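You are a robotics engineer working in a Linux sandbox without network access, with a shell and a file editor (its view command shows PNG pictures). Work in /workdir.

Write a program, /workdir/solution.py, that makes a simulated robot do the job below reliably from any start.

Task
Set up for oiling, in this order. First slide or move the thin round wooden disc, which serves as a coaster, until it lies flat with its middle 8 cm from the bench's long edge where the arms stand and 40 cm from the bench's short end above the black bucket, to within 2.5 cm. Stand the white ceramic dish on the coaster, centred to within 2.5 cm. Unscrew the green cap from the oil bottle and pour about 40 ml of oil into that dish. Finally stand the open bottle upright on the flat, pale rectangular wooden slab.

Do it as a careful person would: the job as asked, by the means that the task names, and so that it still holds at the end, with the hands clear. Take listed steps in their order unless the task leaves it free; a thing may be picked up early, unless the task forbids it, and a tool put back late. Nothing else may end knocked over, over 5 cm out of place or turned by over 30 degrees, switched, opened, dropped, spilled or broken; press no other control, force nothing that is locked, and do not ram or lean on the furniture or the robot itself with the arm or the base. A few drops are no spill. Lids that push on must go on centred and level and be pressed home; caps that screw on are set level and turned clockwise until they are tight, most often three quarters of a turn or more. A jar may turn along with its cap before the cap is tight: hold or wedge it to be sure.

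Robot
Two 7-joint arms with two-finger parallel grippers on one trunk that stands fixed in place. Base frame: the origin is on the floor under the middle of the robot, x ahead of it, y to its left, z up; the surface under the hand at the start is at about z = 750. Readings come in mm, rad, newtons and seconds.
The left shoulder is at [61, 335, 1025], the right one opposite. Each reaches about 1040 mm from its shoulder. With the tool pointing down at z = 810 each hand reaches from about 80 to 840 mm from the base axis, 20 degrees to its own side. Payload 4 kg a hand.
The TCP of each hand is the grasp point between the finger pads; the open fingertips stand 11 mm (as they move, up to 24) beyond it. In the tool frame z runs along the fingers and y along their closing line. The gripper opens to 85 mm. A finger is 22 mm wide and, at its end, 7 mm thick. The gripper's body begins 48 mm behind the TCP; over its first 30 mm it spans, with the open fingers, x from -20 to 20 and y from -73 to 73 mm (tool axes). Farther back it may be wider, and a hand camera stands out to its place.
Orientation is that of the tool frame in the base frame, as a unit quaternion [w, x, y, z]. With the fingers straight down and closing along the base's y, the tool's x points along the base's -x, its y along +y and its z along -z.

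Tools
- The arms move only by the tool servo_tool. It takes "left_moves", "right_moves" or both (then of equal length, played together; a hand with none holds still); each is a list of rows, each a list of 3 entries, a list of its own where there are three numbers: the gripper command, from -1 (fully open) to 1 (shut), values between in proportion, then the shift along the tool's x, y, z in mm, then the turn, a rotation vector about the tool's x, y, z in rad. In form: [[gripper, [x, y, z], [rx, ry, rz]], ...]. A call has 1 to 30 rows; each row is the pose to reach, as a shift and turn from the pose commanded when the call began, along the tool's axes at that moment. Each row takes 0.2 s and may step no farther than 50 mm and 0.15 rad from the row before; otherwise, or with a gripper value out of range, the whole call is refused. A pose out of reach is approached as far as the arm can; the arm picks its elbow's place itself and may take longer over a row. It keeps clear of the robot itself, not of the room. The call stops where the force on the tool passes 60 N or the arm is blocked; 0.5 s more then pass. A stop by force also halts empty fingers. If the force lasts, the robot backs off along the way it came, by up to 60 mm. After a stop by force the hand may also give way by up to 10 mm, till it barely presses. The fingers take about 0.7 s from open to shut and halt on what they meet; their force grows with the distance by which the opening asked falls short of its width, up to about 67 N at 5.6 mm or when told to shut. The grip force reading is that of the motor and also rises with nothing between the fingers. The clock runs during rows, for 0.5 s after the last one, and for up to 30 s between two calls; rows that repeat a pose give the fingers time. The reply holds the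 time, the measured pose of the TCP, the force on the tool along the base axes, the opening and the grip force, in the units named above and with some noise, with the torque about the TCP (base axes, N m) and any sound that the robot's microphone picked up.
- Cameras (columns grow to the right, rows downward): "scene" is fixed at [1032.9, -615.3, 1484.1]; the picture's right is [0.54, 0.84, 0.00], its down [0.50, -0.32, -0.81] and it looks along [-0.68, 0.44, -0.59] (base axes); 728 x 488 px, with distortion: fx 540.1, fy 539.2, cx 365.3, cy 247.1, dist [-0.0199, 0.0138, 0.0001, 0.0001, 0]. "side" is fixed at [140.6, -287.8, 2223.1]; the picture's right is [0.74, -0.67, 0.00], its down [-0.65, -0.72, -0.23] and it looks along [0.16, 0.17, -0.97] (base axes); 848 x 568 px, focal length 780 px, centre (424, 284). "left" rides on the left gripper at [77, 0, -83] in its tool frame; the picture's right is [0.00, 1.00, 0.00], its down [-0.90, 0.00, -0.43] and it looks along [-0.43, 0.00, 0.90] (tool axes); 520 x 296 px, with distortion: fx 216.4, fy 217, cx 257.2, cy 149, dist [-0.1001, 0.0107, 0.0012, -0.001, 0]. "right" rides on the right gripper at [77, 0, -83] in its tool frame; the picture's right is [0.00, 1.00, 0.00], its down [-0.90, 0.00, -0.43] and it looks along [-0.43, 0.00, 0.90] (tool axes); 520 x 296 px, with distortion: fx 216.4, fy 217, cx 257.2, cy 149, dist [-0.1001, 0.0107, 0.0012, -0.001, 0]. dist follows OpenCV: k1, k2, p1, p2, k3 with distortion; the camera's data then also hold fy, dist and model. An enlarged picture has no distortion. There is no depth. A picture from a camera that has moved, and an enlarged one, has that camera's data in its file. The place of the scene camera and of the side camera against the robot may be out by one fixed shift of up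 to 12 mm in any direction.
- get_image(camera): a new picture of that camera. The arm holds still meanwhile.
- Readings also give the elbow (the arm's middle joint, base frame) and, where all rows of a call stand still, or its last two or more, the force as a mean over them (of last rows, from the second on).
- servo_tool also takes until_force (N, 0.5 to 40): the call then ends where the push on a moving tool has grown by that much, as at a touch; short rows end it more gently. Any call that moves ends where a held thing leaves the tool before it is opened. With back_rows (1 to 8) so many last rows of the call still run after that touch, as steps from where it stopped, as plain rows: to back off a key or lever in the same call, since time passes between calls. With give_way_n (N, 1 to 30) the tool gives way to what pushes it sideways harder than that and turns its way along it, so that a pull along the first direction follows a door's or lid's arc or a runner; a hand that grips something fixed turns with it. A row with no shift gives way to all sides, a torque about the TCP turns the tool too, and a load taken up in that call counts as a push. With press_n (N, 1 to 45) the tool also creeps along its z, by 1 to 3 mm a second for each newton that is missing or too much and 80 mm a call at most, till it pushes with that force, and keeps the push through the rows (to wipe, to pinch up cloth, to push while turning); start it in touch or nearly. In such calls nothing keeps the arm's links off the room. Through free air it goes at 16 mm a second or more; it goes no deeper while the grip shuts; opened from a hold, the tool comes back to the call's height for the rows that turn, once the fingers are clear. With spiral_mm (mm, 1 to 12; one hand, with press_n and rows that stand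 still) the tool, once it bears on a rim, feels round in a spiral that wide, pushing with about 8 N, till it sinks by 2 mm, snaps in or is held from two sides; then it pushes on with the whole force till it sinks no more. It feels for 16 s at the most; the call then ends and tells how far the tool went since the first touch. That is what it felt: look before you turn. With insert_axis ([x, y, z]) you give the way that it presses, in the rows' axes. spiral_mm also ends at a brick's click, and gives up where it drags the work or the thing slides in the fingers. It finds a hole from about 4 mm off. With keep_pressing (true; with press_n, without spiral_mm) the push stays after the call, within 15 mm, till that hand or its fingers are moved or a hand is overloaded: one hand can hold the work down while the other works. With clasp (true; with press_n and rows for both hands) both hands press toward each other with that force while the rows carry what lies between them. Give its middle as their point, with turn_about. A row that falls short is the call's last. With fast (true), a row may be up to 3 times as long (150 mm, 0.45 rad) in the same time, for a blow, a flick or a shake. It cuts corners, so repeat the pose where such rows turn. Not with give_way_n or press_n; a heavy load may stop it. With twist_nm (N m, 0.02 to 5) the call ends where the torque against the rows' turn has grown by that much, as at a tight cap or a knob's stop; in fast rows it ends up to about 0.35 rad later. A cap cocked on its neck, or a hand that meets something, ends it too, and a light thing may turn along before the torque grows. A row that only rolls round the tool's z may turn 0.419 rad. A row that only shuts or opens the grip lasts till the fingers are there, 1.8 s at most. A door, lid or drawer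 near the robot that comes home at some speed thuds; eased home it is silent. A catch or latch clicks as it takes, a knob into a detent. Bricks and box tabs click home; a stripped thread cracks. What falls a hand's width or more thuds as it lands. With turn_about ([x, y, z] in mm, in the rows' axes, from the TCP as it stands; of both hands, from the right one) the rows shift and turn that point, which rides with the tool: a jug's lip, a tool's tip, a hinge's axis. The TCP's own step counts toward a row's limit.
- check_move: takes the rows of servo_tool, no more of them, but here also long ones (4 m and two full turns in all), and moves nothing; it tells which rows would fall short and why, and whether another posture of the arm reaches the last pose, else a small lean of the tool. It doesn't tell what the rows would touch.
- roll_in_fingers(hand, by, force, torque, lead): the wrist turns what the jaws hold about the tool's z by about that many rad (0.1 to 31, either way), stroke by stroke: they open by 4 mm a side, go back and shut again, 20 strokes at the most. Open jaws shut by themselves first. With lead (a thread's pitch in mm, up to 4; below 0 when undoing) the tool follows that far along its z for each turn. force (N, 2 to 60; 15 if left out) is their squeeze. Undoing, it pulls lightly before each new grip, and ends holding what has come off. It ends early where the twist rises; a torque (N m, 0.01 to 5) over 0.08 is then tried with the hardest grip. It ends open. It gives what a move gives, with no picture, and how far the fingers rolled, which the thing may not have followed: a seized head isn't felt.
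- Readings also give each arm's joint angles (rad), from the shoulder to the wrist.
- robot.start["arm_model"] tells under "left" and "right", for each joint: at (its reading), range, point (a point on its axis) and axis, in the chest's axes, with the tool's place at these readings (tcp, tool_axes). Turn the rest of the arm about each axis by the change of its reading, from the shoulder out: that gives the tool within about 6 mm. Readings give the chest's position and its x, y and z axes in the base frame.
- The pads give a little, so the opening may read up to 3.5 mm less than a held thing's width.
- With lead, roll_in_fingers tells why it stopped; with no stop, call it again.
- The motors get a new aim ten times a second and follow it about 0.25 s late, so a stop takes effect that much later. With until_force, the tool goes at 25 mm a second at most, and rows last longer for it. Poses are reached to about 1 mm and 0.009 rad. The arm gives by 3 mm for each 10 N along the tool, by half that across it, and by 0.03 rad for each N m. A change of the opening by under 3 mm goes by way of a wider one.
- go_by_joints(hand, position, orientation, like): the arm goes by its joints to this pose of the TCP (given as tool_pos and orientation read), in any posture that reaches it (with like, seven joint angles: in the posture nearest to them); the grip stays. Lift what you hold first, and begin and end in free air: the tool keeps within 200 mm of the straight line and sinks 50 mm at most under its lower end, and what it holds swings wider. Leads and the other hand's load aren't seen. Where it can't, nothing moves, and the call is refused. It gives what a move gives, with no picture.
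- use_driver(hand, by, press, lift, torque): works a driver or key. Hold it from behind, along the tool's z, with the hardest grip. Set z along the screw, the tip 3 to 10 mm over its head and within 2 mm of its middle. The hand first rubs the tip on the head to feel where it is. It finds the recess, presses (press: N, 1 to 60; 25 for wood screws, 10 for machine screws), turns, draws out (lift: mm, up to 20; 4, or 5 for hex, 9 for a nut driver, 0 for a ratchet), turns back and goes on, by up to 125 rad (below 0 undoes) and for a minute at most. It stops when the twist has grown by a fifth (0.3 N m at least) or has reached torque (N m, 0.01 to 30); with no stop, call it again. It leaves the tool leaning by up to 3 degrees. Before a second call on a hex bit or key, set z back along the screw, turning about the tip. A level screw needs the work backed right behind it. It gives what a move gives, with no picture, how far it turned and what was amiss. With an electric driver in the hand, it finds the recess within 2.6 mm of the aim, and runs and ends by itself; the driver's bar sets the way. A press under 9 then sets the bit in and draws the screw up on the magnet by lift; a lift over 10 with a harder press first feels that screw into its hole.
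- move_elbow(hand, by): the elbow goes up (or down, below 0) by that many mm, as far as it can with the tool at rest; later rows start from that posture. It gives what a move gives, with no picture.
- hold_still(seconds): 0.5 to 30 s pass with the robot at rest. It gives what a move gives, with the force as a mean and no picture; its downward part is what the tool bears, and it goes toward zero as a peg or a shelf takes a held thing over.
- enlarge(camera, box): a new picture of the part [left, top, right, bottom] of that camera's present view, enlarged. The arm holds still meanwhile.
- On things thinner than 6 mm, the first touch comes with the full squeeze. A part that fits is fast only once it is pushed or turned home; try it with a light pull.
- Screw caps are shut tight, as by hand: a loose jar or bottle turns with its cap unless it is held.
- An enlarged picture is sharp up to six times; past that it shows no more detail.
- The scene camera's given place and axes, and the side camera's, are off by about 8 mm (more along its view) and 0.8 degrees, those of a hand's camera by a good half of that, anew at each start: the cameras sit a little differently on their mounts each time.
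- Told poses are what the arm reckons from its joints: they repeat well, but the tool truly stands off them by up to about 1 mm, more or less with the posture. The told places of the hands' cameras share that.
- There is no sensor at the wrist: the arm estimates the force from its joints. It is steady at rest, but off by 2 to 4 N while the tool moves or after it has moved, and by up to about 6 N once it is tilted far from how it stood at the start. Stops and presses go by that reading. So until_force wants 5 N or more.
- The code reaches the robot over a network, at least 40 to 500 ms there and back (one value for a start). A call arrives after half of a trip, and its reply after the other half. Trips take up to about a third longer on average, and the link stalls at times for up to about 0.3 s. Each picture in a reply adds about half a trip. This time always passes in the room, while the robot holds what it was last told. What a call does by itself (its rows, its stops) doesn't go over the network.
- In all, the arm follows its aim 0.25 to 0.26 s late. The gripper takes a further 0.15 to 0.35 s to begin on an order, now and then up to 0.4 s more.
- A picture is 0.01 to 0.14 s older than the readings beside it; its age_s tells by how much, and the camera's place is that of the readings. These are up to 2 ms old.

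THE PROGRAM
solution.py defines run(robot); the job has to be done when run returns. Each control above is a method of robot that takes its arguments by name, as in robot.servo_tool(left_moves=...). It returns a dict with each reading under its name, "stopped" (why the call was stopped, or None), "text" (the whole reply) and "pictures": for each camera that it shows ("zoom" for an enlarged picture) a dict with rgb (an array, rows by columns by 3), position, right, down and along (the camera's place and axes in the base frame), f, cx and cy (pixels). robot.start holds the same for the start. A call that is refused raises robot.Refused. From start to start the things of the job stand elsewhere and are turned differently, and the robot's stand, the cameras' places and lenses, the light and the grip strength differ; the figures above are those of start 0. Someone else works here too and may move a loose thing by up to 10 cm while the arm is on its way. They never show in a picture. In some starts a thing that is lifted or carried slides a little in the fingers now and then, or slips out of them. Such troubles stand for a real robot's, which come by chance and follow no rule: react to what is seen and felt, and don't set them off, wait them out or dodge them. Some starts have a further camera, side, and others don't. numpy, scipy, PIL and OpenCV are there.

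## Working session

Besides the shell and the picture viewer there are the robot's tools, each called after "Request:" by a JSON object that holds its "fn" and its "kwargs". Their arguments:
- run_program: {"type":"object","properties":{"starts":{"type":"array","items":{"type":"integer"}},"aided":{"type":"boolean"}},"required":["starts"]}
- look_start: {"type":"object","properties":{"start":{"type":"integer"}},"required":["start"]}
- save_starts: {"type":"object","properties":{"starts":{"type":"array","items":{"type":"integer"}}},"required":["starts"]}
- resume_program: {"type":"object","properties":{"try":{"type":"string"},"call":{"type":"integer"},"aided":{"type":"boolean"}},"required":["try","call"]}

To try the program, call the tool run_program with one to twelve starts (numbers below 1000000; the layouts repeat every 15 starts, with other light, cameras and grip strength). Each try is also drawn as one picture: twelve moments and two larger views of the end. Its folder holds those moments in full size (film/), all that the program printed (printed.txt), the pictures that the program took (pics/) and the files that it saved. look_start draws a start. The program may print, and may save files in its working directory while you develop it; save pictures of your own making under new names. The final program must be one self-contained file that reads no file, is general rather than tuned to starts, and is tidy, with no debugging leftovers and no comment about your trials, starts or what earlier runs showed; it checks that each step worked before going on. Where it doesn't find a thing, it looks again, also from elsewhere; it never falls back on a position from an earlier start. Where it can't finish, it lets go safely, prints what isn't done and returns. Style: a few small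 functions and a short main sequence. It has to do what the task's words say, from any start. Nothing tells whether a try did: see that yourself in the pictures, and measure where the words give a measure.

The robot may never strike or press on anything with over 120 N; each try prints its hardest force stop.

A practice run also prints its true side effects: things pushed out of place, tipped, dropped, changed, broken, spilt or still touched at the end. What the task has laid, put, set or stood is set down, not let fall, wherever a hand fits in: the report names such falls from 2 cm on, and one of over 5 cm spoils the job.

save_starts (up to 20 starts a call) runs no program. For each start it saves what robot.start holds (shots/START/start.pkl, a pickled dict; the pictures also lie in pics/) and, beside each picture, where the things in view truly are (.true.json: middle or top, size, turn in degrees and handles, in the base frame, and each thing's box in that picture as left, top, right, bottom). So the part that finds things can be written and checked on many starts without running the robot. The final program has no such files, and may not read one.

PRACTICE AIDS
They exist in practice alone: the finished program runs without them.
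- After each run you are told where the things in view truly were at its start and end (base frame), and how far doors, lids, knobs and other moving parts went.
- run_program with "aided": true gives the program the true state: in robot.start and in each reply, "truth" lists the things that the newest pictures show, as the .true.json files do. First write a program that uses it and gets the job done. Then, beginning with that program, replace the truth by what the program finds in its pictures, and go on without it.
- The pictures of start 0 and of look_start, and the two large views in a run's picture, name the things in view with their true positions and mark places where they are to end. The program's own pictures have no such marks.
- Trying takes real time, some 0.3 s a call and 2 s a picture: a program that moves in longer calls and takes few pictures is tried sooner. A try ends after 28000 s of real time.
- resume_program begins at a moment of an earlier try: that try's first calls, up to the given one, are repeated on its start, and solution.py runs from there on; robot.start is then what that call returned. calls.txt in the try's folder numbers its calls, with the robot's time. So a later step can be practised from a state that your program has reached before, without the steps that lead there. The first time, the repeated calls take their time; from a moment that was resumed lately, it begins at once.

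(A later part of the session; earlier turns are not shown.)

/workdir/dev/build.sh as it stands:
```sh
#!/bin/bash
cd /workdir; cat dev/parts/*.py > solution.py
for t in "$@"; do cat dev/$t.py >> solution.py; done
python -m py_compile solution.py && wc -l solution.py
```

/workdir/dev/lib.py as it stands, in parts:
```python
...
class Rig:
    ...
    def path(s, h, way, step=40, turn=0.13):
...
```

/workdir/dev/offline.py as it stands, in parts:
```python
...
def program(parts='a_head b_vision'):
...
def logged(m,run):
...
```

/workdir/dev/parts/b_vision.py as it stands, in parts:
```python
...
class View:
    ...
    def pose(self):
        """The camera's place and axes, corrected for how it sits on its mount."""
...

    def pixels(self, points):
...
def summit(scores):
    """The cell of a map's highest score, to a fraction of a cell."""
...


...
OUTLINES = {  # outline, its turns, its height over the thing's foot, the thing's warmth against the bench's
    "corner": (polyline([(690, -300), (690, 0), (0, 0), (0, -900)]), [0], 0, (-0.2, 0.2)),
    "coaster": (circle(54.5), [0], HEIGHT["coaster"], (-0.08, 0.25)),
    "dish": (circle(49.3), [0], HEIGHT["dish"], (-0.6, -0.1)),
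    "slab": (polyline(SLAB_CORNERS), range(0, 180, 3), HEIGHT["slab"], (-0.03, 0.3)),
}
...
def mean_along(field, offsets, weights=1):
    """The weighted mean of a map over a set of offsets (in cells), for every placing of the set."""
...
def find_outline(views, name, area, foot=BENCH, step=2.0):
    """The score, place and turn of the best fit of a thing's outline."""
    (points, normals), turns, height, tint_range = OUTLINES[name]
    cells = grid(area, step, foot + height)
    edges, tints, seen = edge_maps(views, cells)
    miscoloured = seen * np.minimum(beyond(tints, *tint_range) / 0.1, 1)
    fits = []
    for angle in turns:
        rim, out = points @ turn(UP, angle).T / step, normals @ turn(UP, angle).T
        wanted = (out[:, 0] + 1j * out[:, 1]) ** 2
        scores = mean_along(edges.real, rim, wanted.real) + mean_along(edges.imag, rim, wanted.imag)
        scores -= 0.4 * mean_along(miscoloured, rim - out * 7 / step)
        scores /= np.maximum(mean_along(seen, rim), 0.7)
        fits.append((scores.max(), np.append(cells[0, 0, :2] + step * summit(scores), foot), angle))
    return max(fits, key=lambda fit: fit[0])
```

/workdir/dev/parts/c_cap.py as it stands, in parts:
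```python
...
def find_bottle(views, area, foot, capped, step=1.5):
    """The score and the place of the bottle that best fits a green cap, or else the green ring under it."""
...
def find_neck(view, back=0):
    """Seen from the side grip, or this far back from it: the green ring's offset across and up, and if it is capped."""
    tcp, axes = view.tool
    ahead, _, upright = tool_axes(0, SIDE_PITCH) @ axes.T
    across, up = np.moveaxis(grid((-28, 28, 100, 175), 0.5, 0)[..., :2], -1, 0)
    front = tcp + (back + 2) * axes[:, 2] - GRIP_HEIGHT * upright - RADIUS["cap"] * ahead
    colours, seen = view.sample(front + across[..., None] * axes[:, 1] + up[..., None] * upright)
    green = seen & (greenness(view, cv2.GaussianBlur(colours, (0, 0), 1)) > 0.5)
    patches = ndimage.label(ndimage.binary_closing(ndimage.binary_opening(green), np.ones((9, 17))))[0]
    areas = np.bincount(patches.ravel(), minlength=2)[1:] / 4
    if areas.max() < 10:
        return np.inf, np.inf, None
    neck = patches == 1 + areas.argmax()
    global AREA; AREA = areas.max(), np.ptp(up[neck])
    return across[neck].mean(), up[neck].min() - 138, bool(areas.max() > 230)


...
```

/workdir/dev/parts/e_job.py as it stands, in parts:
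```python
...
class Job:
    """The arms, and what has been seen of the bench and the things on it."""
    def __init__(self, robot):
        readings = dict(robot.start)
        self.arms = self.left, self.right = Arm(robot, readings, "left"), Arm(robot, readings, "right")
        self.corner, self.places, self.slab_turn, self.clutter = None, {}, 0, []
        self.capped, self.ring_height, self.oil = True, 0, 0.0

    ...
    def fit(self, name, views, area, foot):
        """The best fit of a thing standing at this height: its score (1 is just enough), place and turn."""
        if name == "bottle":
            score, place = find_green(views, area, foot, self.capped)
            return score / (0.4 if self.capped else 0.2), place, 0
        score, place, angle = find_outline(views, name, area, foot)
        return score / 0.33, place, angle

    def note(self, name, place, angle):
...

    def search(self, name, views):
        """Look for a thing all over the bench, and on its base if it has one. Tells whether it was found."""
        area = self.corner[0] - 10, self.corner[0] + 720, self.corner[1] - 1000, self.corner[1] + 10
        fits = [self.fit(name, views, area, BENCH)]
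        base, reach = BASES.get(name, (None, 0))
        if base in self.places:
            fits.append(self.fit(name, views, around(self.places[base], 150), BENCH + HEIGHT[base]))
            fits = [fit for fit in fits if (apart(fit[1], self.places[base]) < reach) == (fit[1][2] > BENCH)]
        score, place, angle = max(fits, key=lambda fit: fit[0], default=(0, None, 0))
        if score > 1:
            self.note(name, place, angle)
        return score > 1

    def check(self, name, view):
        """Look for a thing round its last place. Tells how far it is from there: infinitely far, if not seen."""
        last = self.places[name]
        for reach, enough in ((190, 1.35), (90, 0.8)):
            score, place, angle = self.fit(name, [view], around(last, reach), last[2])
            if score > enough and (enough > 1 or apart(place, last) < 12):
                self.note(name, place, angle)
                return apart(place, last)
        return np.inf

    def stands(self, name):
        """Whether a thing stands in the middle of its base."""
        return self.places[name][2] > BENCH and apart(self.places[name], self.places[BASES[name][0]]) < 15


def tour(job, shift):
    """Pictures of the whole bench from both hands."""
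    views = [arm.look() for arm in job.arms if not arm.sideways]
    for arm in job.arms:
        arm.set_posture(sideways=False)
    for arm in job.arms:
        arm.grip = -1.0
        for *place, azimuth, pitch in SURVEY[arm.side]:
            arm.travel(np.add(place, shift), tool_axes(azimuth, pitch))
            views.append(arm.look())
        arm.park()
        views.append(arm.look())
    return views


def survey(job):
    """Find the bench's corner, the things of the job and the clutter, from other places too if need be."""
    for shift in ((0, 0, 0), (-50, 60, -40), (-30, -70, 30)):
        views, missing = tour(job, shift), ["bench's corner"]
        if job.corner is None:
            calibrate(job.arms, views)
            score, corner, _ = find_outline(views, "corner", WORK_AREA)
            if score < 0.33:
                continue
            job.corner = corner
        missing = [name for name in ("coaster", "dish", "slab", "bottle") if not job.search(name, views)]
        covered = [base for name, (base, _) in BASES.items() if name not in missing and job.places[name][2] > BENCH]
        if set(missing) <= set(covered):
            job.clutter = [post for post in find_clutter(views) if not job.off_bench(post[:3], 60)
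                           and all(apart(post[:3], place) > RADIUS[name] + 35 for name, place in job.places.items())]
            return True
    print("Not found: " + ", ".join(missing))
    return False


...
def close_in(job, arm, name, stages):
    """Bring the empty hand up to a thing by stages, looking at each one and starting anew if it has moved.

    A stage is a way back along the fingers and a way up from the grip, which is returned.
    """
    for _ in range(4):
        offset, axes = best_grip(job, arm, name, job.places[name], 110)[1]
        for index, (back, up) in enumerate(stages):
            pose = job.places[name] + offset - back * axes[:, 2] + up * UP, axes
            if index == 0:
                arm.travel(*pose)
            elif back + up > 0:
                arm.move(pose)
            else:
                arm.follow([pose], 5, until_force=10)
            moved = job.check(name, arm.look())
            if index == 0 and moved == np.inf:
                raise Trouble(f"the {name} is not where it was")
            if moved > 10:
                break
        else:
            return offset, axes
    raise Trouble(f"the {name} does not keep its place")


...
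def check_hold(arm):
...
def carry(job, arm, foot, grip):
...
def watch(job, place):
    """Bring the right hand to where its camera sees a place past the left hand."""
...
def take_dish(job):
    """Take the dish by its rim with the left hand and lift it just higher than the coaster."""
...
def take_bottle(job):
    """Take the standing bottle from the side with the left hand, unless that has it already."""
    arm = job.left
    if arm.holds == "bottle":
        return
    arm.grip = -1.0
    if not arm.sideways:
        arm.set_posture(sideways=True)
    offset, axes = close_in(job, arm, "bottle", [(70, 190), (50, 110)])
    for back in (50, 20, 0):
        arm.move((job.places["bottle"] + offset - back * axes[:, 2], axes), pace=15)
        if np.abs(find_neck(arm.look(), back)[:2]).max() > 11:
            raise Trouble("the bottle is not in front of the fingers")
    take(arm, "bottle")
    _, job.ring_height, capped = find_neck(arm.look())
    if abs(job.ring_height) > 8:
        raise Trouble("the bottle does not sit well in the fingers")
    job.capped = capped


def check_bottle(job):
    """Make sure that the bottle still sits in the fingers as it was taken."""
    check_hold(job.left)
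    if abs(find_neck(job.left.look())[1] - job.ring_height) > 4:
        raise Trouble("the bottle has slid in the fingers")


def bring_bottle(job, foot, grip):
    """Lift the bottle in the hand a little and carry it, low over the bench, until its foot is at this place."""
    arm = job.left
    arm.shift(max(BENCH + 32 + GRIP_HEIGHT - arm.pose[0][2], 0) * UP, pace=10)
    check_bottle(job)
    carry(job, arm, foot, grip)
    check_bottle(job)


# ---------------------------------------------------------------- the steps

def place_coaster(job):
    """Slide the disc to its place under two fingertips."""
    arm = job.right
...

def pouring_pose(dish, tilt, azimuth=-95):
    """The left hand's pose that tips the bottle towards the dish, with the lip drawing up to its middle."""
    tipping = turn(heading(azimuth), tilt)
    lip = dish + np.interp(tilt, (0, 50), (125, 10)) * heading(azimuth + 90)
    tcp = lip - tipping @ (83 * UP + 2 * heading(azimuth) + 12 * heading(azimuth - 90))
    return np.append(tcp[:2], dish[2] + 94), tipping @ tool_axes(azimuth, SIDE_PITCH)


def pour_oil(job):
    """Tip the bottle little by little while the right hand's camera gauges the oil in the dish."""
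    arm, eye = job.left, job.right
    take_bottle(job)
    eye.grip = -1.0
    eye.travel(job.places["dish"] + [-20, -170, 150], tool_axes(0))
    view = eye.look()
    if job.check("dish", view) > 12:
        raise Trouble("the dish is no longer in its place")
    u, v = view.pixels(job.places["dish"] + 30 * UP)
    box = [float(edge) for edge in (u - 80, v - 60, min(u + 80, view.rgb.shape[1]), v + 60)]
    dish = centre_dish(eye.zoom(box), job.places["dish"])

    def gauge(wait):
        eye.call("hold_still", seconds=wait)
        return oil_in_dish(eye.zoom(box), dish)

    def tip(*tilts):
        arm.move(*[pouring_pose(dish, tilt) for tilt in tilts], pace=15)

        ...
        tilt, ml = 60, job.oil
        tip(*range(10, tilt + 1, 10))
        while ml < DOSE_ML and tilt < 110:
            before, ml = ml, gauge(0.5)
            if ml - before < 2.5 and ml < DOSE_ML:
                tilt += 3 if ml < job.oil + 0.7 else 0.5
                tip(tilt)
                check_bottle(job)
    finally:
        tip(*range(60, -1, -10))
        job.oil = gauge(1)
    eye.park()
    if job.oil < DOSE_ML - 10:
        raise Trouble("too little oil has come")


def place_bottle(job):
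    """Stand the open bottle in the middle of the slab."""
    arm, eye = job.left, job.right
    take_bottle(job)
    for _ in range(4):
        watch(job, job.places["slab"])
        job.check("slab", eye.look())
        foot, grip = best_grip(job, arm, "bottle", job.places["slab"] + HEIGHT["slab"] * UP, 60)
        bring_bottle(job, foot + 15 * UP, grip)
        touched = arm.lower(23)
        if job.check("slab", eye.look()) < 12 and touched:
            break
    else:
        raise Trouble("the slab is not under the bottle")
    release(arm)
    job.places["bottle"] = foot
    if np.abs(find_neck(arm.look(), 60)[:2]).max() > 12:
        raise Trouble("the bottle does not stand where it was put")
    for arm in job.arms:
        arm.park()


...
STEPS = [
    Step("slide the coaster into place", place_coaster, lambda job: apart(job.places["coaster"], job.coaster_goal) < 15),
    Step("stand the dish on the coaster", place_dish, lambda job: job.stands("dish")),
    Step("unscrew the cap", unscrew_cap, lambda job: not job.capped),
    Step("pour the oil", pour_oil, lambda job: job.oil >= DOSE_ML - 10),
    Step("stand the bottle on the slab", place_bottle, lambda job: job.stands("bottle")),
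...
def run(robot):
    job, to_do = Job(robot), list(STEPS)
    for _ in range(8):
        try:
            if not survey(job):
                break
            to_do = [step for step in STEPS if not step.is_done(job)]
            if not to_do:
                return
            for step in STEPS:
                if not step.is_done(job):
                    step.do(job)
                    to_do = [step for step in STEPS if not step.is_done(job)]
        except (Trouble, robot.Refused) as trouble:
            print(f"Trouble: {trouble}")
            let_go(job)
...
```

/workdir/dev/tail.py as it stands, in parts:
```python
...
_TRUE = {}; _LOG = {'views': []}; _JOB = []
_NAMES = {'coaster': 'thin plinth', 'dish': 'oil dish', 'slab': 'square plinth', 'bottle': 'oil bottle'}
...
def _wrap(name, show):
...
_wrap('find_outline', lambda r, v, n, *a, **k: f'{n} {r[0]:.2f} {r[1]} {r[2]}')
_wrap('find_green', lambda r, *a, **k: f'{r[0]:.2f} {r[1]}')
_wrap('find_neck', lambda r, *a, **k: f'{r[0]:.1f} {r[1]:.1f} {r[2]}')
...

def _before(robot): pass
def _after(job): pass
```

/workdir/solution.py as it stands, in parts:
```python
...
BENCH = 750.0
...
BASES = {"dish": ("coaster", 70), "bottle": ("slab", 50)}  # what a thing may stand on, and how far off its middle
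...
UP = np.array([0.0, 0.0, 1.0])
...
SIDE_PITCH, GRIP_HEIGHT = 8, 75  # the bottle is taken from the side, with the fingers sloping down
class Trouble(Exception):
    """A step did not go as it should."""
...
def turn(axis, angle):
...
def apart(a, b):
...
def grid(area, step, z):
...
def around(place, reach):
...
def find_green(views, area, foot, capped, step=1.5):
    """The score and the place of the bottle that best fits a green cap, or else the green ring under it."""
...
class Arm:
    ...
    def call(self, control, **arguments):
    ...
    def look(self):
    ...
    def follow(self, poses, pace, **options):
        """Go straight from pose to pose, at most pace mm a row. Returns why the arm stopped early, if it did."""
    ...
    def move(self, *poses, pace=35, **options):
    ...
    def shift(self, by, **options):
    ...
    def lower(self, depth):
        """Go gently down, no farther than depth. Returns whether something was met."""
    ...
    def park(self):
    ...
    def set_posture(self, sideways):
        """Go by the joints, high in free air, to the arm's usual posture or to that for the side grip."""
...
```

```bash
cd /workdir && python - <<'EOF'
p='dev/parts/c_cap.py'; s=open(p).read()
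s=s.replace("    global AREA; AREA = areas.max(), np.ptp(up[neck])\n","").replace("up[neck].min() - 138, bool(areas.max() > 230)","up[neck].min() - 139, bool(areas.max() > 200)")
open(p,'w').write(s)

p='dev/parts/b_vision.py'; s=open(p).read()
s=s.replace('''    """The score, place and turn of the best fit of a thing's outline."""
    (points, normals), turns, height, tint_range = OUTLINES[name]
    cells = grid(area, step, foot + height)
''','''    """The score, place and turn of the best fit of a thing's outline that has its middle in the area."""
    (points, normals), turns, height, tint_range = OUTLINES[name]
    cells = grid(area + 40 * step * np.array([-1, 1, -1, 1]), step, foot + height)
''')
s=s.replace('''        scores /= np.maximum(mean_along(seen, rim), 0.7)
        fits.append((scores.max(), np.append(cells[0, 0, :2] + step * summit(scores), foot), angle))
''','''        scores = (scores / np.maximum(mean_along(seen, rim), 0.7))[40:-40, 40:-40]
        fits.append((scores.max(), np.append(cells[40, 40, :2] + step * summit(scores), foot), angle))
''')
open(p,'w').write(s)

p='dev/parts/e_job.py'; s=open(p).read()
def rep(a,b):
    global s
    assert s.count(a)==1,(s.count(a),a)
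    s=s.replace(a,b)
rep("self.capped, self.ring_height, self.oil = True, 0, 0.0","self.capped, self.slide, self.oil = True, 0.0, 0.0")
rep('''            score, place = find_green(views, area, foot, self.capped)
            return score / (0.4 if self.capped else 0.2), place, 0''','''            score, place = find_bottle(views, area, foot, self.capped)
            return score / (0.4 if self.capped else 0.28), place, 0''')
rep("area = self.corner[0] - 10, self.corner[0] + 720, self.corner[1] - 1000, self.corner[1] + 10","area = self.corner[0] - 10, self.corner[0] + 700, self.corner[1] - 900, self.corner[1] + 10")
rep("around(self.places[base], 150)","around(self.places[base], 100)")
old=s[s.index("    def check(self"):s.index("    def stands(")]
rep(old,'''    def check(self, name, *views):
        """Look for a thing round its last place. Tells how far it is from there: infinitely far, if not seen."""
        last = self.places[name]
        score, place, angle = self.fit(name, views, around(last, 125), last[2])
        if score < 1.35:  # a faint likeness will do only where the thing is expected
            score, place, angle = self.fit(name, views, around(last, 45), last[2])
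            if score < 0.8 or apart(place, last) > 12:
                return np.inf
        self.note(name, place, angle)
        return apart(place, last)

''')
rep("((0, 0, 0), (-50, 60, -40), (-30, -70, 30))","((0, 0, 0), (-50, 60, -40), (30, -50, -70))")
old=s[s.index("        missing = [name for name in (\"coaster\""):s.index("            job.clutter = [")]
rep(old,'''        missing = []
        for name, (base, _) in BASES.items():
            if not (name in job.places and job.stands(name) and job.check(name, *views) < 12):
                found = {thing: job.search(thing, views) for thing in (base, name)}
                if not found[name] or not (found[base] or job.places[name][2] > BENCH):
                    missing += [thing for thing in found if not found[thing]]
        if not missing:
''')
rep("if moved > 10:","if moved > 12:")
rep('''    _, job.ring_height, capped = find_neck(arm.look())
    if abs(job.ring_height) > 8:
        raise Trouble("the bottle does not sit well in the fingers")
    job.capped = capped
''','')
rep('''        if np.abs(find_neck(arm.look(), back)[:2]).max() > 11:
            raise Trouble("the bottle is not in front of the fingers")
''','''        across, up, capped = find_neck(arm.look(), back)
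        if max(abs(across), abs(up)) > 11:
            raise Trouble("the bottle is not in front of the fingers")
    job.capped = capped
''')
old=s[s.index("def check_bottle"):s.index("# ---------------------------------------------------------------- the steps")]
rep(old,'''def check_bottle(job):
    """See how far the bottle has slid down in the fingers, and make sure that it is still well held."""
    check_hold(job.left)
    slide = -find_neck(job.left.look())[1]
    if abs(slide) > 16:
        raise Trouble("the bottle has slid in the fingers")
    job.slide = max(slide, 0)


def bring_bottle(job, foot, grip):
    """Lift the bottle in the hand a little and carry it, low over the bench, until its foot is at this place."""
    arm = job.left
    check_bottle(job)
    arm.shift(max(BENCH + 32 + GRIP_HEIGHT + job.slide - arm.pose[0][2], 0) * UP, pace=10)
    check_bottle(job)
    carry(job, arm, foot + job.slide * UP, grip)
    check_bottle(job)


''')
rep('''def pouring_pose(dish, tilt, azimuth=-95):''','''def pouring_pose(dish, tilt, slide=0, azimuth=-95):''')
rep("(83 * UP + 2 * heading","((83 - slide) * UP + 2 * heading")
rep("pouring_pose(dish, tilt) for tilt","pouring_pose(dish, tilt, job.slide) for tilt")
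rep('''    u, v = view.pixels(job.places["dish"] + 30 * UP)
    box = [float(edge) for edge in (u - 80, v - 60, min(u + 80, view.rgb.shape[1]), v + 60)]
''','''    middle = view.pixels(job.places["dish"] + 30 * UP)
    box = np.clip(middle + [[-80, -60], [80, 60]], 0, view.rgb.shape[1::-1]).ravel().tolist()
''')
rep('''    finally:
        tip(*range(60, -1, -10))
''','''        tip(tilt - 10)
        gauge(2)
    finally:
        tip(*range(60, -1, -10))
''')
rep('''        bring_bottle(job, foot + 15 * UP, grip)
        touched = arm.lower(23)
''','''        bring_bottle(job, foot + 20 * UP, grip)
        touched = arm.lower(30)
''')
rep('''    for arm in job.arms:
        arm.park()


Step''','''    arm.park()
    watch(job, job.places["dish"])
    if job.check("dish", eye.look()) > 12:
        raise Trouble("the dish is no longer in its place")
    eye.park()


Step''')
rep('''            to_do = [step for step in STEPS if not step.is_done(job)]
            if not to_do:
                return
            for step in STEPS:
                if not step.is_done(job):
                    step.do(job)
                    to_do = [step for step in STEPS if not step.is_done(job)]
''','''            for step in STEPS:
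                to_do = [step for step in STEPS if not step.is_done(job)]
                if step in to_do:
                    step.do(job)
            return
''')
open(p,'w').write(s)
p='dev/tail.py'; s=open(p).read()
s=s.replace("_wrap('find_green'","_wrap('find_bottle'"); open(p,'w').write(s)
open('dev/spill.py','w').write('''
def _before(robot):
    global DOSE_ML
    DOSE_ML = [28, 32, 36, 40, 44][int(abs(robot.start['left_tool_pos'][0]) * 10) % 5]; print('! dose', DOSE_ML)
def _after(job):
    print('! truth', [(k[:9], t['centre'], t.get('tilt')) for k, t in _TRUE.items() if k in _NAMES.values()], 't', job.left.readings['t'])
    if job.oil < 5: return
    arm = job.left; arm.set_posture(False); take_dish(job); arm.shift(300 * UP)
    tcp, axes = arm.pose; tcp = np.array([560, -20, 1150.])
    arm.move((tcp, axes))
    arm.follow([(tcp, turn([1, 0, 0], -a) @ axes) for a in (40, 80, 115)], 35)
    print('! inverted', arm.pose[1][:, 2]); arm.call('hold_still', seconds=6)
''')
EOF
sed -i 's/for _ in range(8):\(\s*\)$/for _ in range(8):/' dev/parts/e_job.py; dev/build.sh tail spill; python - <<'EOF'
s=open('/workdir/solution.py').read().replace("    for _ in range(8):\n        try:","    for _ in range(4):\n        try:"); open('/workdir/solution.py','w').write(s)
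EOF
cat > /tmp/r4.py <<'EOF'
import sys,time; sys.path.insert(0,'/workdir/dev')
import offline, numpy as np, pickle
m=offline.program('a_head b_vision c_cap d_arm e_job')
np.set_printoptions(precision=1,suppress=True)
for run,n0,n1 in (('015_start11',0,20),('015_start14',244,263),('015_start3',183,202)):
    V,L=offline.logged(m,run); vs=[v for n,v in V.items() if n0<n<=n1]
    job=m.Job.__new__(m.Job); st=L['states'][n0 or None][0]; vars(job).update(st); job.arms=[]
    if job.corner is None: print(m.find_outline(vs,'corner',m.WORK_AREA)); job.corner=L['end'][0]['corner']
    m.tour=lambda job,shift: vs
    t=time.time(); print(run,m.survey(job),job.places,time.time()-t)
EOF
python /tmp/r4.py
```

```text
1089 solution.py
(np.float32(0.48714477), array([361. , 377.6, 750. ]), 0)
015_start11 True {'coaster': array([ 469.5, -213.7,  750. ]), 'dish': array([938.7, 252.5, 750. ]), 'slab': array([753.3, 141.6, 750. ]), 'bottle': array([434.2, 315.8, 750. ])} 6.464236259460449
015_start14 True {'coaster': array([338.3, -73.4, 750. ]), 'dish': array([340. , -76.1, 780. ]), 'slab': array([ 589.9, -157.6,  750. ]), 'bottle': array([ 589.5, -160.5,  775. ]), 'cap': array([480.1,   0.2, 750. ])} 3.0878589153289795
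015_start3 True {'coaster': array([391.7,  27.1, 750. ]), 'dish': array([390.7,  30.8, 780. ]), 'slab': array([531.6,  56.2, 750. ]), 'bottle': array([533.9,  56.5, 775. ]), 'cap': array([609.2,   0.9, 750. ])} 2.975696325302124
```

Request:
{"fn": "run_program", "kwargs": {"starts": [2,4,5,6,7,8,9,12], "aided": true}}

```text
start 2: the program ran to its end; ended at 501 s after 289 calls; force stops 0; side effects: oil dish tipped; spilled 44 ml or g; oil dish is still touched; something was spilt; picture: runs/016_start2/film.png
truly, at the start (base frame, mm): thin plinth middle [482.0, -348.0, 765.0], turned -108.0 degrees; carving bench top [660.0, -250.0, 750.0], turned -90.0 degrees; oil dish middle [744.0, 277.0, 771.0], turned -95.0 degrees; oil bottle middle [378.0, 198.0, 829.0], turned -177.0 degrees; square plinth middle [652.0, -146.0, 762.0], turned -64.0 degrees; oil bottle cap middle [378.0, 198.0, 903.0], turned -177.0 degrees; sanding block middle [670.0, -320.0, 766.0], turned -82.0 degrees; pale torso blank middle [814.0, -141.0, 782.0], turned 96.0 degrees; sandpaper sheet middle [790.0, -330.0, 750.0], its own corners [[748.0, -286.0, 750.0], [734.0, -354.0, 750.0], [832.0, -375.0, 750.0], [846.0, -306.0, 750.0]], 100% lying open; pencil middle [700.0, -490.0, 754.0], turned -76.0 degrees
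truly, at the end (base frame, mm): thin plinth middle [391.0, 27.0, 765.0], turned -108.0 degrees; carving bench top [660.0, -250.0, 750.0], turned -90.0 degrees; oil dish middle [607.0, -35.0, 1158.0], turned 164.0 degrees; oil bottle middle [651.0, -149.0, 854.0], turned -116.0 degrees; square plinth middle [652.0, -146.0, 762.0], turned -64.0 degrees; oil bottle cap middle [530.0, 42.0, 758.0], turned -51.0 degrees
! dose 28
Trouble: the bottle has slid in the fingers
Trouble: the bottle has slid in the fingers
! oil 39.5
! truth [('thin plin', [391.0, 27.0, 765.0], 0), ('oil dish', [389.0, 24.0, 801.0], 0), ('oil bottl', [651.0, -149.0, 854.0], 0), ('square pl', [652.0, -146.0, 762.0], 0)] t 462.5
! inverted [ 0.3 -0.8  0.4]
end t 501.4 calls 289

start 4: the program ran to its end; ended at 336 s after 199 calls; force stops 0; side effects: oil dish tipped; spilled 42 ml or g; oil dish is still touched; something was spilt; picture: runs/016_start4/film.png
truly, at the start (base frame, mm): thin plinth middle [401.0, -170.0, 765.0], turned -135.0 degrees; carving bench top [660.0, -350.0, 750.0], turned -90.0 degrees; oil dish middle [911.0, 177.0, 771.0], turned 120.0 degrees; oil bottle middle [373.0, 288.0, 829.0], turned -113.0 degrees; square plinth middle [560.0, -4.0, 762.0], turned -166.0 degrees; oil bottle cap middle [373.0, 288.0, 903.0], turned -113.0 degrees; wax cake middle [640.0, 210.0, 759.0], turned -90.0 degrees; paint brush middle [740.0, 280.0, 757.0], turned 0.0 degrees
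truly, at the end (base frame, mm): thin plinth middle [391.0, -73.0, 765.0], turned -135.0 degrees; carving bench top [660.0, -350.0, 750.0], turned -90.0 degrees; oil dish middle [607.0, -35.0, 1165.0], turned -133.0 degrees; oil bottle middle [559.0, -4.0, 854.0], turned -115.0 degrees; square plinth middle [560.0, -4.0, 762.0], turned -166.0 degrees; oil bottle cap middle [487.0, -116.0, 758.0], turned 26.0 degrees
! dose 32
! oil 38.7
! truth [('thin plin', [391.0, -73.0, 765.0], 0), ('oil dish', [391.0, -77.0, 801.0], 0), ('oil bottl', [559.0, -4.0, 854.0], 0), ('square pl', [560.0, -4.0, 762.0], 0)] t 297.2
! inverted [ 0.3 -0.8  0.4]
end t 336.2 calls 199

start 5: the program ran to its end; ended at 330 s after 211 calls; force stops 0; side effects: oil dish tipped; spilled 57 ml or g; oil dish is still touched; something was spilt; picture: runs/016_start5/film.png
truly, at the start (base frame, mm): thin plinth middle [432.0, -415.0, 765.0], turned -28.0 degrees; carving bench top [660.0, -350.0, 750.0], turned -90.0 degrees; oil dish middle [580.0, 93.0, 771.0], turned -45.0 degrees; oil bottle middle [454.0, 124.0, 829.0], turned 118.0 degrees; square plinth middle [645.0, -167.0, 762.0], turned -130.0 degrees; oil bottle cap middle [454.0, 124.0, 903.0], turned 118.0 degrees; sanding block middle [670.0, -420.0, 766.0], turned -82.0 degrees; wax cake middle [640.0, 210.0, 759.0], turned -90.0 degrees; pale torso blank middle [814.0, -241.0, 782.0], turned 96.0 degrees
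truly, at the end (base frame, mm): thin plinth middle [390.0, -75.0, 765.0], turned -26.0 degrees; carving bench top [660.0, -350.0, 750.0], turned -90.0 degrees; oil dish middle [607.0, -33.0, 1165.0], turned 38.0 degrees; oil bottle middle [645.0, -165.0, 854.0], turned 124.0 degrees; square plinth middle [645.0, -167.0, 762.0], turned -130.0 degrees; oil bottle cap middle [531.0, -22.0, 758.0], turned -132.0 degrees
! dose 44
! oil 53.1
! truth [('thin plin', [390.0, -75.0, 765.0], 0), ('oil dish', [389.0, -78.0, 801.0], 0), ('oil bottl', [645.0, -165.0, 854.0], 0), ('square pl', [645.0, -167.0, 762.0], 0)] t 292.0
! inverted [ 0.4 -0.8  0.4]
end t 330.2 calls 211

start 6: the program ran to its end; ended at 328 s after 206 calls; force stops 0; side effects: oil dish tipped; spilled 51 ml or g; oil dish is still touched; something was spilt; picture: runs/016_start6/film.png
truly, at the start (base frame, mm): thin plinth middle [528.0, -404.0, 765.0], turned -149.0 degrees; carving bench top [660.0, -350.0, 750.0], turned -90.0 degrees; oil dish middle [659.0, 104.0, 771.0], turned 5.0 degrees; oil bottle middle [593.0, 302.0, 829.0], turned 23.0 degrees; square plinth middle [591.0, -126.0, 762.0], turned 121.0 degrees; oil bottle cap middle [593.0, 302.0, 903.0], turned 23.0 degrees; wax cake middle [640.0, 210.0, 759.0], turned -90.0 degrees
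truly, at the end (base frame, mm): thin plinth middle [389.0, -75.0, 765.0], turned -149.0 degrees; carving bench top [660.0, -350.0, 750.0], turned -90.0 degrees; oil dish middle [606.0, -33.0, 1166.0], turned 16.0 degrees; oil bottle middle [588.0, -127.0, 854.0], turned 23.0 degrees; square plinth middle [591.0, -126.0, 762.0], turned 121.0 degrees; oil bottle cap middle [527.0, -21.0, 758.0], turned 127.0 degrees
! dose 40
! oil 47.3
! truth [('thin plin', [389.0, -75.0, 765.0], 0), ('oil dish', [390.0, -78.0, 801.0], 0), ('oil bottl', [588.0, -127.0, 854.0], 0), ('square pl', [591.0, -126.0, 762.0], 0)] t 290.8
! inverted [ 0.3 -0.8  0.5]
end t 328.5 calls 206

start 7: the program ran to its end; ended at 351 s after 206 calls; force stops 0; side effects: oil dish tipped; spilled 51 ml or g; oil dish is still touched; something was spilt; picture: runs/016_start7/film.png
truly, at the start (base frame, mm): thin plinth middle [432.0, -437.0, 765.0], turned 136.0 degrees; carving bench top [610.0, -300.0, 750.0], turned -90.0 degrees; oil dish middle [563.0, 95.0, 771.0], turned 9.0 degrees; oil bottle middle [328.0, 254.0, 829.0], turned 130.0 degrees; square plinth middle [581.0, -149.0, 762.0], turned 1.0 degrees; oil bottle cap middle [328.0, 254.0, 903.0], turned 130.0 degrees; wax cake middle [590.0, 260.0, 759.0], turned -90.0 degrees; sanding block middle [620.0, -370.0, 766.0], turned -82.0 degrees; pale torso blank middle [764.0, -191.0, 782.0], turned 96.0 degrees; paint brush middle [690.0, 330.0, 757.0], turned 0.0 degrees; sandpaper sheet middle [740.0, -380.0, 750.0], its own corners [[698.0, -335.0, 750.0], [684.0, -404.0, 750.0], [782.0, -425.0, 750.0], [796.0, -356.0, 750.0]], 100% lying open; small torso blank middle [811.0, -38.0, 778.0], turned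 74.0 degrees
truly, at the end (base frame, mm): thin plinth middle [340.0, -22.0, 765.0], turned 136.0 degrees; carving bench top [610.0, -300.0, 750.0], turned -90.0 degrees; oil dish middle [607.0, -36.0, 1156.0], turned 11.0 degrees; oil bottle middle [582.0, -148.0, 854.0], turned 140.0 degrees; square plinth middle [581.0, -149.0, 762.0], turned 1.0 degrees; oil bottle cap middle [481.0, 31.0, 758.0], turned -131.0 degrees; sanding block middle [620.0, -370.0, 766.0], turned -82.0 degrees; small torso blank middle [811.0, -38.0, 778.0], turned 74.0 degrees; pale torso blank middle [764.0, -191.0, 782.0], turned 96.0 degrees
! dose 40
! oil 47.3
! truth [('thin plin', [340.0, -22.0, 765.0], 0), ('oil dish', [341.0, -23.0, 801.0], 0), ('oil bottl', [582.0, -148.0, 854.0], 0), ('square pl', [581.0, -149.0, 762.0], 0)] t 311.8
! inverted [ 0.3 -0.9  0.4]
end t 350.5 calls 206

start 8: the program ran to its end; ended at 337 s after 202 calls; force stops 0; side effects: oil dish tipped; spilled 44 ml or g; oil dish is still touched; something was spilt; picture: runs/016_start8/film.png
truly, at the start (base frame, mm): thin plinth middle [594.0, -233.0, 765.0], turned 118.0 degrees; carving bench top [710.0, -300.0, 750.0], turned -90.0 degrees; oil dish middle [873.0, 222.0, 771.0], turned -88.0 degrees; oil bottle middle [598.0, 255.0, 829.0], turned 179.0 degrees; square plinth middle [646.0, 86.0, 762.0], turned -54.0 degrees; oil bottle cap middle [598.0, 255.0, 903.0], turned 179.0 degrees; wax cake middle [690.0, 260.0, 759.0], turned -90.0 degrees; paint brush middle [790.0, 330.0, 757.0], turned 0.0 degrees
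truly, at the end (base frame, mm): thin plinth middle [440.0, -22.0, 765.0], turned 120.0 degrees; carving bench top [710.0, -300.0, 750.0], turned -90.0 degrees; oil dish middle [606.0, -36.0, 1156.0], turned 76.0 degrees; oil bottle middle [645.0, 89.0, 854.0], turned 180.0 degrees; square plinth middle [646.0, 86.0, 762.0], turned -54.0 degrees; oil bottle cap middle [539.0, -7.0, 758.0], turned -47.0 degrees
! dose 32
! oil 40.4
! truth [('thin plin', [440.0, -22.0, 765.0], 0), ('oil dish', [441.0, -23.0, 801.0], 0), ('oil bottl', [645.0, 89.0, 854.0], 0), ('square pl', [646.0, 86.0, 762.0], 0)] t 299.0
! inverted [ 0.3 -0.8  0.4]
end t 336.9 calls 202

start 9: the program ran to its end; ended at 348 s after 199 calls; force stops 0; side effects: oil dish tipped; spilled 47 ml or g; oil dish is still touched; something was spilt; picture: runs/016_start9/film.png
truly, at the start (base frame, mm): thin plinth middle [532.0, -437.0, 765.0], turned 32.0 degrees; carving bench top [660.0, -350.0, 750.0], turned -90.0 degrees; oil dish middle [937.0, 237.0, 771.0], turned -178.0 degrees; oil bottle middle [362.0, 254.0, 829.0], turned 95.0 degrees; square plinth middle [638.0, -36.0, 762.0], turned 151.0 degrees; oil bottle cap middle [362.0, 254.0, 903.0], turned 95.0 degrees; wax cake middle [640.0, 210.0, 759.0], turned -90.0 degrees
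truly, at the end (base frame, mm): thin plinth middle [387.0, -74.0, 765.0], turned 32.0 degrees; carving bench top [660.0, -350.0, 750.0], turned -90.0 degrees; oil dish middle [607.0, -33.0, 1165.0], turned -177.0 degrees; oil bottle middle [639.0, -33.0, 854.0], turned 99.0 degrees; square plinth middle [638.0, -36.0, 762.0], turned 151.0 degrees; oil bottle cap middle [510.0, -20.0, 758.0], turned -159.0 degrees
! dose 32
! oil 42.1
! truth [('thin plin', [387.0, -74.0, 765.0], 0), ('oil dish', [388.0, -78.0, 801.0], 0), ('oil bottl', [639.0, -33.0, 854.0], 0), ('square pl', [638.0, -36.0, 762.0], 0)] t 309.2
! inverted [ 0.3 -0.8  0.4]
end t 348.4 calls 199

start 12: the program ran to its end; ended at 588 s after 296 calls; force stops 0; side effects: spilled 6 ml or g; oil dish was dropped, not set down; something was spilt; picture: runs/016_start12/film.png
truly, at the start (base frame, mm): thin plinth middle [542.0, -428.0, 765.0], turned 86.0 degrees; carving bench top [710.0, -300.0, 750.0], turned -90.0 degrees; oil dish middle [830.0, 146.0, 771.0], turned 72.0 degrees; oil bottle middle [534.0, 259.0, 829.0], turned 98.0 degrees; square plinth middle [632.0, -66.0, 762.0], turned 18.0 degrees; oil bottle cap middle [534.0, 259.0, 903.0], turned 98.0 degrees; sanding block middle [720.0, -370.0, 766.0], turned -82.0 degrees; pale torso blank middle [864.0, -191.0, 782.0], turned 96.0 degrees
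truly, at the end (base frame, mm): thin plinth middle [438.0, -23.0, 765.0], turned 86.0 degrees; carving bench top [710.0, -300.0, 750.0], turned -90.0 degrees; oil dish middle [397.0, -29.0, 801.0], turned 94.0 degrees; oil bottle middle [632.0, -71.0, 854.0], turned 96.0 degrees; square plinth middle [632.0, -66.0, 762.0], turned 18.0 degrees; oil bottle cap middle [618.0, 50.0, 758.0], turned -130.0 degrees
! dose 36
Trouble: the bottle has slid in the fingers
Trouble: the bottle has slid in the fingers
! oil 43.0
! truth [('thin plin', [439.0, -23.0, 765.0], 0), ('oil dish', [440.0, -23.0, 801.0], 0), ('oil bottl', [632.0, -71.0, 854.0], 0), ('square pl', [632.0, -66.0, 762.0], 0)] t 559.3
EXC Trouble('the left hand did not get to its place: stopped in row 8 (left hand): the held thing left the tool; the commanded pose is now the measured one')
end t 587.7 calls 296
```

```bash
cd /workdir; for s in 12 2; do echo "--- $s"; grep "^==\|Trouble\|truth\|find_neck\|left the\|EXC" runs/016_start$s/log.txt | sed 's/   # \([0-9]*\) find_neck [-0-9.]* /n\1:/; s/ True//; s/ False//; s/      truth//; s/\.0\([],]\)/\1/g; s/oil //' | cut -c1-150 | paste -sd'|' | sed 's/|== /\n== /g' | fold -w 240; done
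```

```text
--- 12
== survey # None t 0.0
== slide the coaster into place # 20 t 47.0| thin plinth [542, -428, 765] -> [495, -238, 765] tilt 0| thin plinth [495, -238, 765] -> [444, -41, 765] tilt 0| thin plinth [444, -41, 765] -> [439, -23, 765] tilt 0
== stand the dish on the coaster # 34 t 87.8| dish [828, 145, 771] -> [828, 146, 816] tilt 2| dish [828, 146, 816] -> [532, 5, 817] tilt 2| dish [532, 5, 817] -> [440, -24, 817] tilt 2| dish [440, -24, 817] -> [440, -24, 801] tilt 2
== unscrew the cap # 56 t 135.1|n63:0.5|n65:0.5|n67:-0.5|n69:-0.5| bottle [533, 258, 829] -> [534, 258, 860] tilt 0|n71:-0.5| bottle [534, 258, 860] -> [509, 121, 848] tilt 2|n73:-10.0| bottle [509, 121, 848] -> [510, 122, 830] tilt 2|n81:-
10.5
== pour the # 88 t 230.8|n92:-10.0| bottle [510, 120, 830] -> [509, 120, 865] tilt 1|n94:-10.0| bottle [510, 120, 864] -> [578, -31, 881] tilt 2|n96:-9.5| bottle [578, -31, 882] -> [520, -25, 873] tilt 55| bottle [520, -25, 873] -> [523, -2
6, 872] tilt 60|n102:-9.0|n106:-9.5|n110:-9.0|n114:-8.5|n118:-9.0|n122:-9.0|n126:-8.5|n130:-9.0|n134:-9.0|n144:-9.0|n150:-9.0|n156:-8.5|n162:-8.5| bottle [529, -27, 873] -> [555, -26, 869] tilt 23| bottle [555, -26, 869] -> [579, -29, 869] 
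tilt 4
== stand the bottle on the slab # 172 t 316.5|n175:-15.0|n177:-15.0| bottle [579, -28, 869] -> [631, -64, 881] tilt 4|n179:-16.5|Trouble: the bottle has slid in the fingers
== let go # 179 t 325.6| bottle [631, -64, 881] -> [750, -43, 880] tilt 4| bottle [750, -43, 880] -> [750, -43, 830] tilt 4| bottle [750, -43, 830] -> [752, -48, 829] tilt 0
== survey # 190 t 352.3
== stand the bottle on the slab # 209 t 399.1|n216:0.5|n218:0.5|n220:0.5|n224:0.5| bottle [751, -49, 829] -> [756, -58, 829] tilt 1|n226:-24.5|Trouble: the bottle has slid in the fingers
== let go # 226 t 435.8| bottle [755, -58, 829] -> [755, -58, 838] tilt 1| bottle [755, -58, 838] -> [755, -57, 841] tilt 1| bottle [755, -57, 841] -> [755, -57, 829] tilt 1
== survey # 237 t 458.5
== stand the bottle on the slab # 256 t 501.0|n263:0.0|n265:1.0|n267:0.0|n271:-0.5| bottle [754, -56, 829] -> [754, -56, 861] tilt 0|n273:-0.5| bottle [754, -56, 861] -> [632, -70, 873] tilt 0|n275:-1.0| bottle [632, -70, 873] -> [632, -71,
 854] tilt 0|n280:0.0|! truth [('thin plin', [439, -23, 765], 0), ('dish', [440, -23, 801], 0), ('oil bottl', [632, -71, 854], 0), ('square pl', [632, -66, 762], 0)] t 559.| dish [440, -23, 801] -> [438, -26, 801] tilt 1| dish [438, -26, 80
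1] -> [438, -26, 816] tilt 1| dish [438, -26, 816] -> [397, -29, 801] tilt 0|   # 296 left servo_tool STOP stopped in row 8 (left hand): the held thing left the tool; the commanded pose is now the measured one [ 389.3  -27.7 10|EXC Trouble(
'the left hand did not get to its place: stopped in row 8 (left hand): the held thing left the tool; the commanded pose is now the measure|    raise Trouble(f"the {self.side} hand did not get to its place: {stopped}")|<run_path>.Trouble: th
e left hand did not get to its place: stopped in row 8 (left hand): the held thing left the tool; the commanded pose is now the 
--- 2
== survey # None t 0.0
== slide the coaster into place # 20 t 42.5| thin plinth [482, -348, 765] -> [437, -154, 765] tilt 0| thin plinth [437, -154, 765] -> [391, 27, 765] tilt 0
== stand the dish on the coaster # 33 t 77.9| dish [744, 276, 771] -> [744, 275, 816] tilt 2| dish [744, 275, 816] -> [389, 25, 815] tilt 2| dish [389, 25, 815] -> [390, 25, 801] tilt 2
== unscrew the cap # 53 t 111.8|n60:2.0|n62:0.5|n64:0.0|n66:1.0|n68:-31.5|Trouble: the bottle has slid in the fingers
== let go # 68 t 135.2| bottle [376, 198, 829] -> [376, 197, 843] tilt 0| bottle [376, 197, 843] -> [395, 199, 843] tilt 1| bottle [395, 199, 843] -> [396, 199, 829] tilt 0
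== survey # 79 t 152.6
== unscrew the cap # 98 t 191.4|n105:1.0|n107:-0.5|n109:-0.5|n111:0.0| bottle [394, 199, 829] -> [394, 199, 860] tilt 1|n113:0.0| bottle [394, 199, 860] -> [462, 150, 854] tilt 0|n115:1.0| bottle [462, 150, 854] -> [462, 150, 829] tilt 0|n1
23:0.0
== pour the # 131 t 283.7|n135:0.5| bottle [462, 151, 829] -> [462, 151, 861] tilt 0|n137:0.0| bottle [462, 151, 861] -> [527, 15, 878] tilt 0|n139:0.5| bottle [527, 15, 878] -> [477, 23, 872] tilt 55| bottle [477, 23, 872] -> [480, 23, 873
] tilt 60|n145:-10.0| bottle [482, 22, 872] -> [473, 23, 874] tilt 66|n149:-11.0|n153:-10.0|n157:-10.0|n161:-10.0|n165:-10.0|n169:-10.0|n173:-10.0|n177:-9.0|n189:-10.5|n193:-10.0|n199:-9.5|n203:-10.0| bottle [476, 23, 873] -> [506, 25, 865]
 tilt 24| bottle [506, 25, 865] -> [527, 25, 863] tilt 6
== stand the bottle on the slab # 213 t 346.8|n216:-30.0|Trouble: the bottle has slid in the fingers
== let go # 216 t 350.1| bottle [527, 25, 864] -> [603, 47, 863] tilt 7| bottle [603, 47, 863] -> [603, 47, 831] tilt 7| bottle [603, 47, 831] -> [605, 38, 829] tilt 0
== survey # 227 t 372.4
== stand the bottle on the slab # 246 t 410.0|n253:2.0|n255:0.5|n257:1.0|n261:1.5| bottle [604, 37, 829] -> [604, 37, 861] tilt 1|n263:2.0| bottle [604, 37, 861] -> [650, -148, 875] tilt 1|n265:1.5| bottle [650, -148, 875] -> [651, -148, 85
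4] tilt 1|n270:1.5|! truth [('thin plin', [391, 27, 765], 0), ('dish', [389, 24, 801], 0), ('oil bottl', [651, -149, 854], 0), ('square pl', [652, -146, 762], 0)] t 462.| dish [389, 24, 801] -> [386, 20, 801] tilt 2| dish [386, 20, 801] -> 
[386, 19, 817] tilt 2| dish [386, 19, 817] -> [384, 21, 1117] tilt 2| dish [384, 21, 1117] -> [608, -21, 1132] tilt 2| dish [608, -21, 1132] -> [608, -34, 1158] tilt 115
```

```bash
cd /workdir && for s in 2 4 5 6 7 8 9 12; do grep "oil_in" runs/016_start$s/log.txt | awk '$8>82||$4>0{printf "%s@%s(%.1f) ", $4,$8,$6-t; t=$6} $8<=82{t=$6}'; echo; done; grep -h "check" runs/016_start*/log.txt | awk '$3>6{printf "%s %s; ", $2, $3}'; tail -5 runs/016_start12/calls.txt
```

```text
0.0@84.0(2.2) 6.2@86.9(2.1) 9.7@86.9(1.2) 12.7@86.9(1.1) 15.3@86.9(1.1) 16.6@86.9(1.1) 18.9@87.5(2.0) 23.6@87.9(1.9) 25.9@87.9(1.1) 27.7@88.4(2.0) 32.6@89.2(1.9) 39.5@79.0(4.0) 39.5@0.5(9.0) 
0.0@84.0(2.5) 6.2@86.8(2.5) 9.0@86.8(1.3) 13.0@86.8(1.2) 15.0@86.8(1.3) 18.3@87.6(2.3) 21.7@87.6(1.3) 23.6@87.6(1.3) 27.3@88.3(2.3) 28.6@88.3(1.3) 31.8@88.5(2.2) 33.5@88.5(1.3) 38.7@78.4(4.2) 38.7@0.3(9.2) 
0.0@84.0(2.2) 8.3@87.2(2.3) 13.0@87.2(1.1) 17.3@87.2(1.2) 18.3@87.2(1.1) 22.7@87.3(2.1) 24.5@87.3(1.1) 26.3@87.9(2.0) 29.1@88.4(2.1) 32.6@88.4(1.1) 33.5@88.4(1.2) 39.5@89.3(2.1) 39.5@89.3(1.2) 40.4@89.5(2.1) 45.6@90.2(2.0) 53.1@79.8(4.0) 53.1@0.4(9.0) 
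0.0@83.9(2.0) 7.5@87.1(2.1) 10.0@87.1(1.2) 17.6@87.4(1.9) 18.3@87.4(1.2) 24.5@87.9(1.9) 25.9@87.9(1.2) 29.1@88.8(1.9) 33.5@88.8(1.2) 34.3@88.8(1.1) 38.7@88.8(2.0) 39.5@88.8(1.1) 40.4@89.6(2.0) 47.3@79.6(4.1) 47.3@0.3(9.3) 
0.0@84.1(2.6) 10.4@87.4(2.3) 15.3@87.4(1.4) 18.3@87.4(1.3) 19.9@87.4(1.4) 23.6@87.4(2.4) 25.0@87.4(1.3) 26.8@87.7(2.6) 32.6@88.9(2.5) 34.3@88.9(1.3) 38.7@88.9(2.3) 39.5@88.9(1.4) 40.4@89.3(2.3) 47.3@79.9(4.4) 47.3@0.1(9.3) 
0.0@83.9(2.4) 9.0@87.1(2.4) 12.7@87.1(1.2) 16.6@87.1(1.3) 18.0@87.1(1.3) 22.7@87.5(2.2) 24.5@87.5(1.2) 25.9@87.8(2.2) 29.6@88.8(2.2) 32.6@88.8(1.3) 39.5@78.6(4.1) 40.4@0.1(9.2) 
0.0@83.9(2.5) 8.3@87.0(2.6) 11.7@87.0(1.3) 16.0@87.0(1.4) 17.6@87.0(1.3) 22.7@87.6(2.4) 24.5@87.6(1.3) 26.3@87.6(2.4) 28.6@88.7(2.4) 34.3@89.2(2.3) 42.1@78.9(4.3) 42.1@0.3(9.3) 
0.5@84.2(3.2) 8.6@87.0(3.0) 12.7@87.0(1.6) 16.6@87.0(1.7) 17.6@87.0(1.7) 21.3@87.4(2.9) 22.7@87.4(1.6) 26.8@88.3(3.0) 28.6@88.3(1.6) 31.8@88.3(3.0) 32.6@88.3(1.7) 37.8@89.1(3.1) 43.0@79.2(4.7) 43.0@0.3(10.0) 
slab inf; slab 6.2; dish 7.4; coaster 57.1; bottle 7.9; slab inf; slab 7.8; 292 582.1 s servo_tool
293 582.4 s get_image
294 584.3 s servo_tool
295 585.4 s servo_tool
296 587.7 s servo_tool
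```

```bash
cd /workdir && grep -l "check coaster 57" runs/016*/log.txt; sed -n '/== slide/,/== stand the dish/p' $(grep -l "check coaster 57" runs/016*/log.txt) | cut -c1-130; for s in 2 4 5 6 7 8 9 12; do sed -n '/== stand the bottle/,$p' runs/016_start$s/log.txt | grep "outline slab\|check slab\|check dish\|outline dish" | head -9 | awk '{printf "%s ", ($1=="check")? "=>"$3";" : $5}'; echo; done; sed -n '/come off/,/== pour/p' runs/016_start4/log.txt | cut -c1-150; sed -n 74,86p runs/016_start4/calls.txt
```

```text
runs/016_start8/log.txt
== slide the coaster into place # 20 t 43.1
   # 20 best_grip coaster [ 592.7 -232.6  750. ] az 30 z -1.00 cam 30
   # 22 find_outline coaster 0.67 [ 593.6 -233.3  750. ] 0
     check coaster 1.2 err [-0.4 -0.3]
   # 24 find_outline coaster 0.63 [ 594.3 -233.1  750. ] 0
     check coaster 0.7 err [ 0.3 -0.1]
      truth thin plinth [594.0, -233.0, 765.0] -> [628.0, -207.0, 765.0] tilt 0
      truth thin plinth [628.0, -207.0, 765.0] -> [641.0, -197.0, 765.0] tilt 0
   # 26 find_outline coaster 0.45 [ 640.  -198.8  750. ] 0
     check coaster 57.1 err [-1.  -1.8]
   # 26 best_grip coaster [ 640.  -198.8  750. ] az 30 z -1.00 cam 30
   # 28 find_outline coaster 0.69 [ 642.5 -195.6  750. ] 0
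     check coaster 4.1 err [-0.5 -0.6]
   # 30 find_outline coaster 0.65 [ 642.4 -196.   750. ] 0
     check coaster 0.5 err [-0.6 -1. ]
   # 32 find_outline coaster 0.46 [ 643.3 -195.6  750. ] 0
     check coaster 1.0 err [ 0.3 -0.6]
   # 33 right servo_tool STOP stopped in row 7 (right hand): the force on the tool changed by as much as was asked; the commanded 
   # 34 find_outline coaster 0.41 [ 643.1 -195.7  750. ] 0
   # 34 find_outline coaster 0.41 [ 643.1 -195.7  750. ] 0
     check coaster 0.2 err [ 0.1 -0.7]
   # 34 route [ 629 -184  804] [ 589 -149  804] [ 548 -114  803] [508 -79 803] [468 -44 803]
      truth thin plinth [643.0, -195.0, 765.0] -> [500.0, -70.0, 765.0] tilt 0
      truth thin plinth [500.0, -70.0, 765.0] -> [443.0, -22.0, 765.0] tilt 0
   # 38 find_outline coaster 0.67 [439.9 -22.3 750. ] 0
     check coaster 2.5 err [-0.1 -0.3]
== stand the dish on the coaster # 39 t 81.7
0.67 =>1.7; 0.53 =>1.1; 0.65 0.67 =>1.9; 0.37 0.37 
0.32 0.16 =>inf; 0.39 0.39 =>1.7; 0.70 =>1.3; 0.65 
0.68 =>1.0; 0.45 =>6.2; 0.68 =>1.2; 0.62 =>1.8; 0.59 
0.61 =>1.6; 0.35 0.35 =>2.6; 0.69 =>1.2; 0.66 =>3.4; 
0.63 =>3.3; 0.40 0.40 =>2.5; 0.69 =>1.5; 0.63 =>1.4; 
0.33 0.19 =>inf; 0.36 0.36 =>0.6; 0.69 =>1.3; 0.64 
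0.61 =>1.9; 0.38 0.38 =>7.8; 0.71 =>3.0; 0.67 =>3.6; 
0.65 =>2.8; 0.55 =>5.6; 0.63 0.67 =>2.6; 0.55 =>0.8; 
   # 77 right roll_in_fingers STOP it has come off its thread and is still held [478.6  93.6 929.8] gap 29.6
   # 79 find_neck 3.2 -6.5 False
   # 83 right servo_tool STOP stopped in row 8 (right hand): the force on the tool changed by as much as was asked; the commanded pose now lies on the
== pour the oil # 86 t 203.1
74 150.7 s get_image
75 151.8 s servo_tool
76 153.8 s servo_tool
77 181.5 s roll_in_fingers
78 182.9 s servo_tool
79 183.1 s get_image
80 188.1 s servo_tool
81 189.2 s servo_tool
82 194.2 s servo_tool
83 196.5 s servo_tool
84 197.7 s servo_tool
85 199.3 s servo_tool
86 203.1 s servo_tool
```

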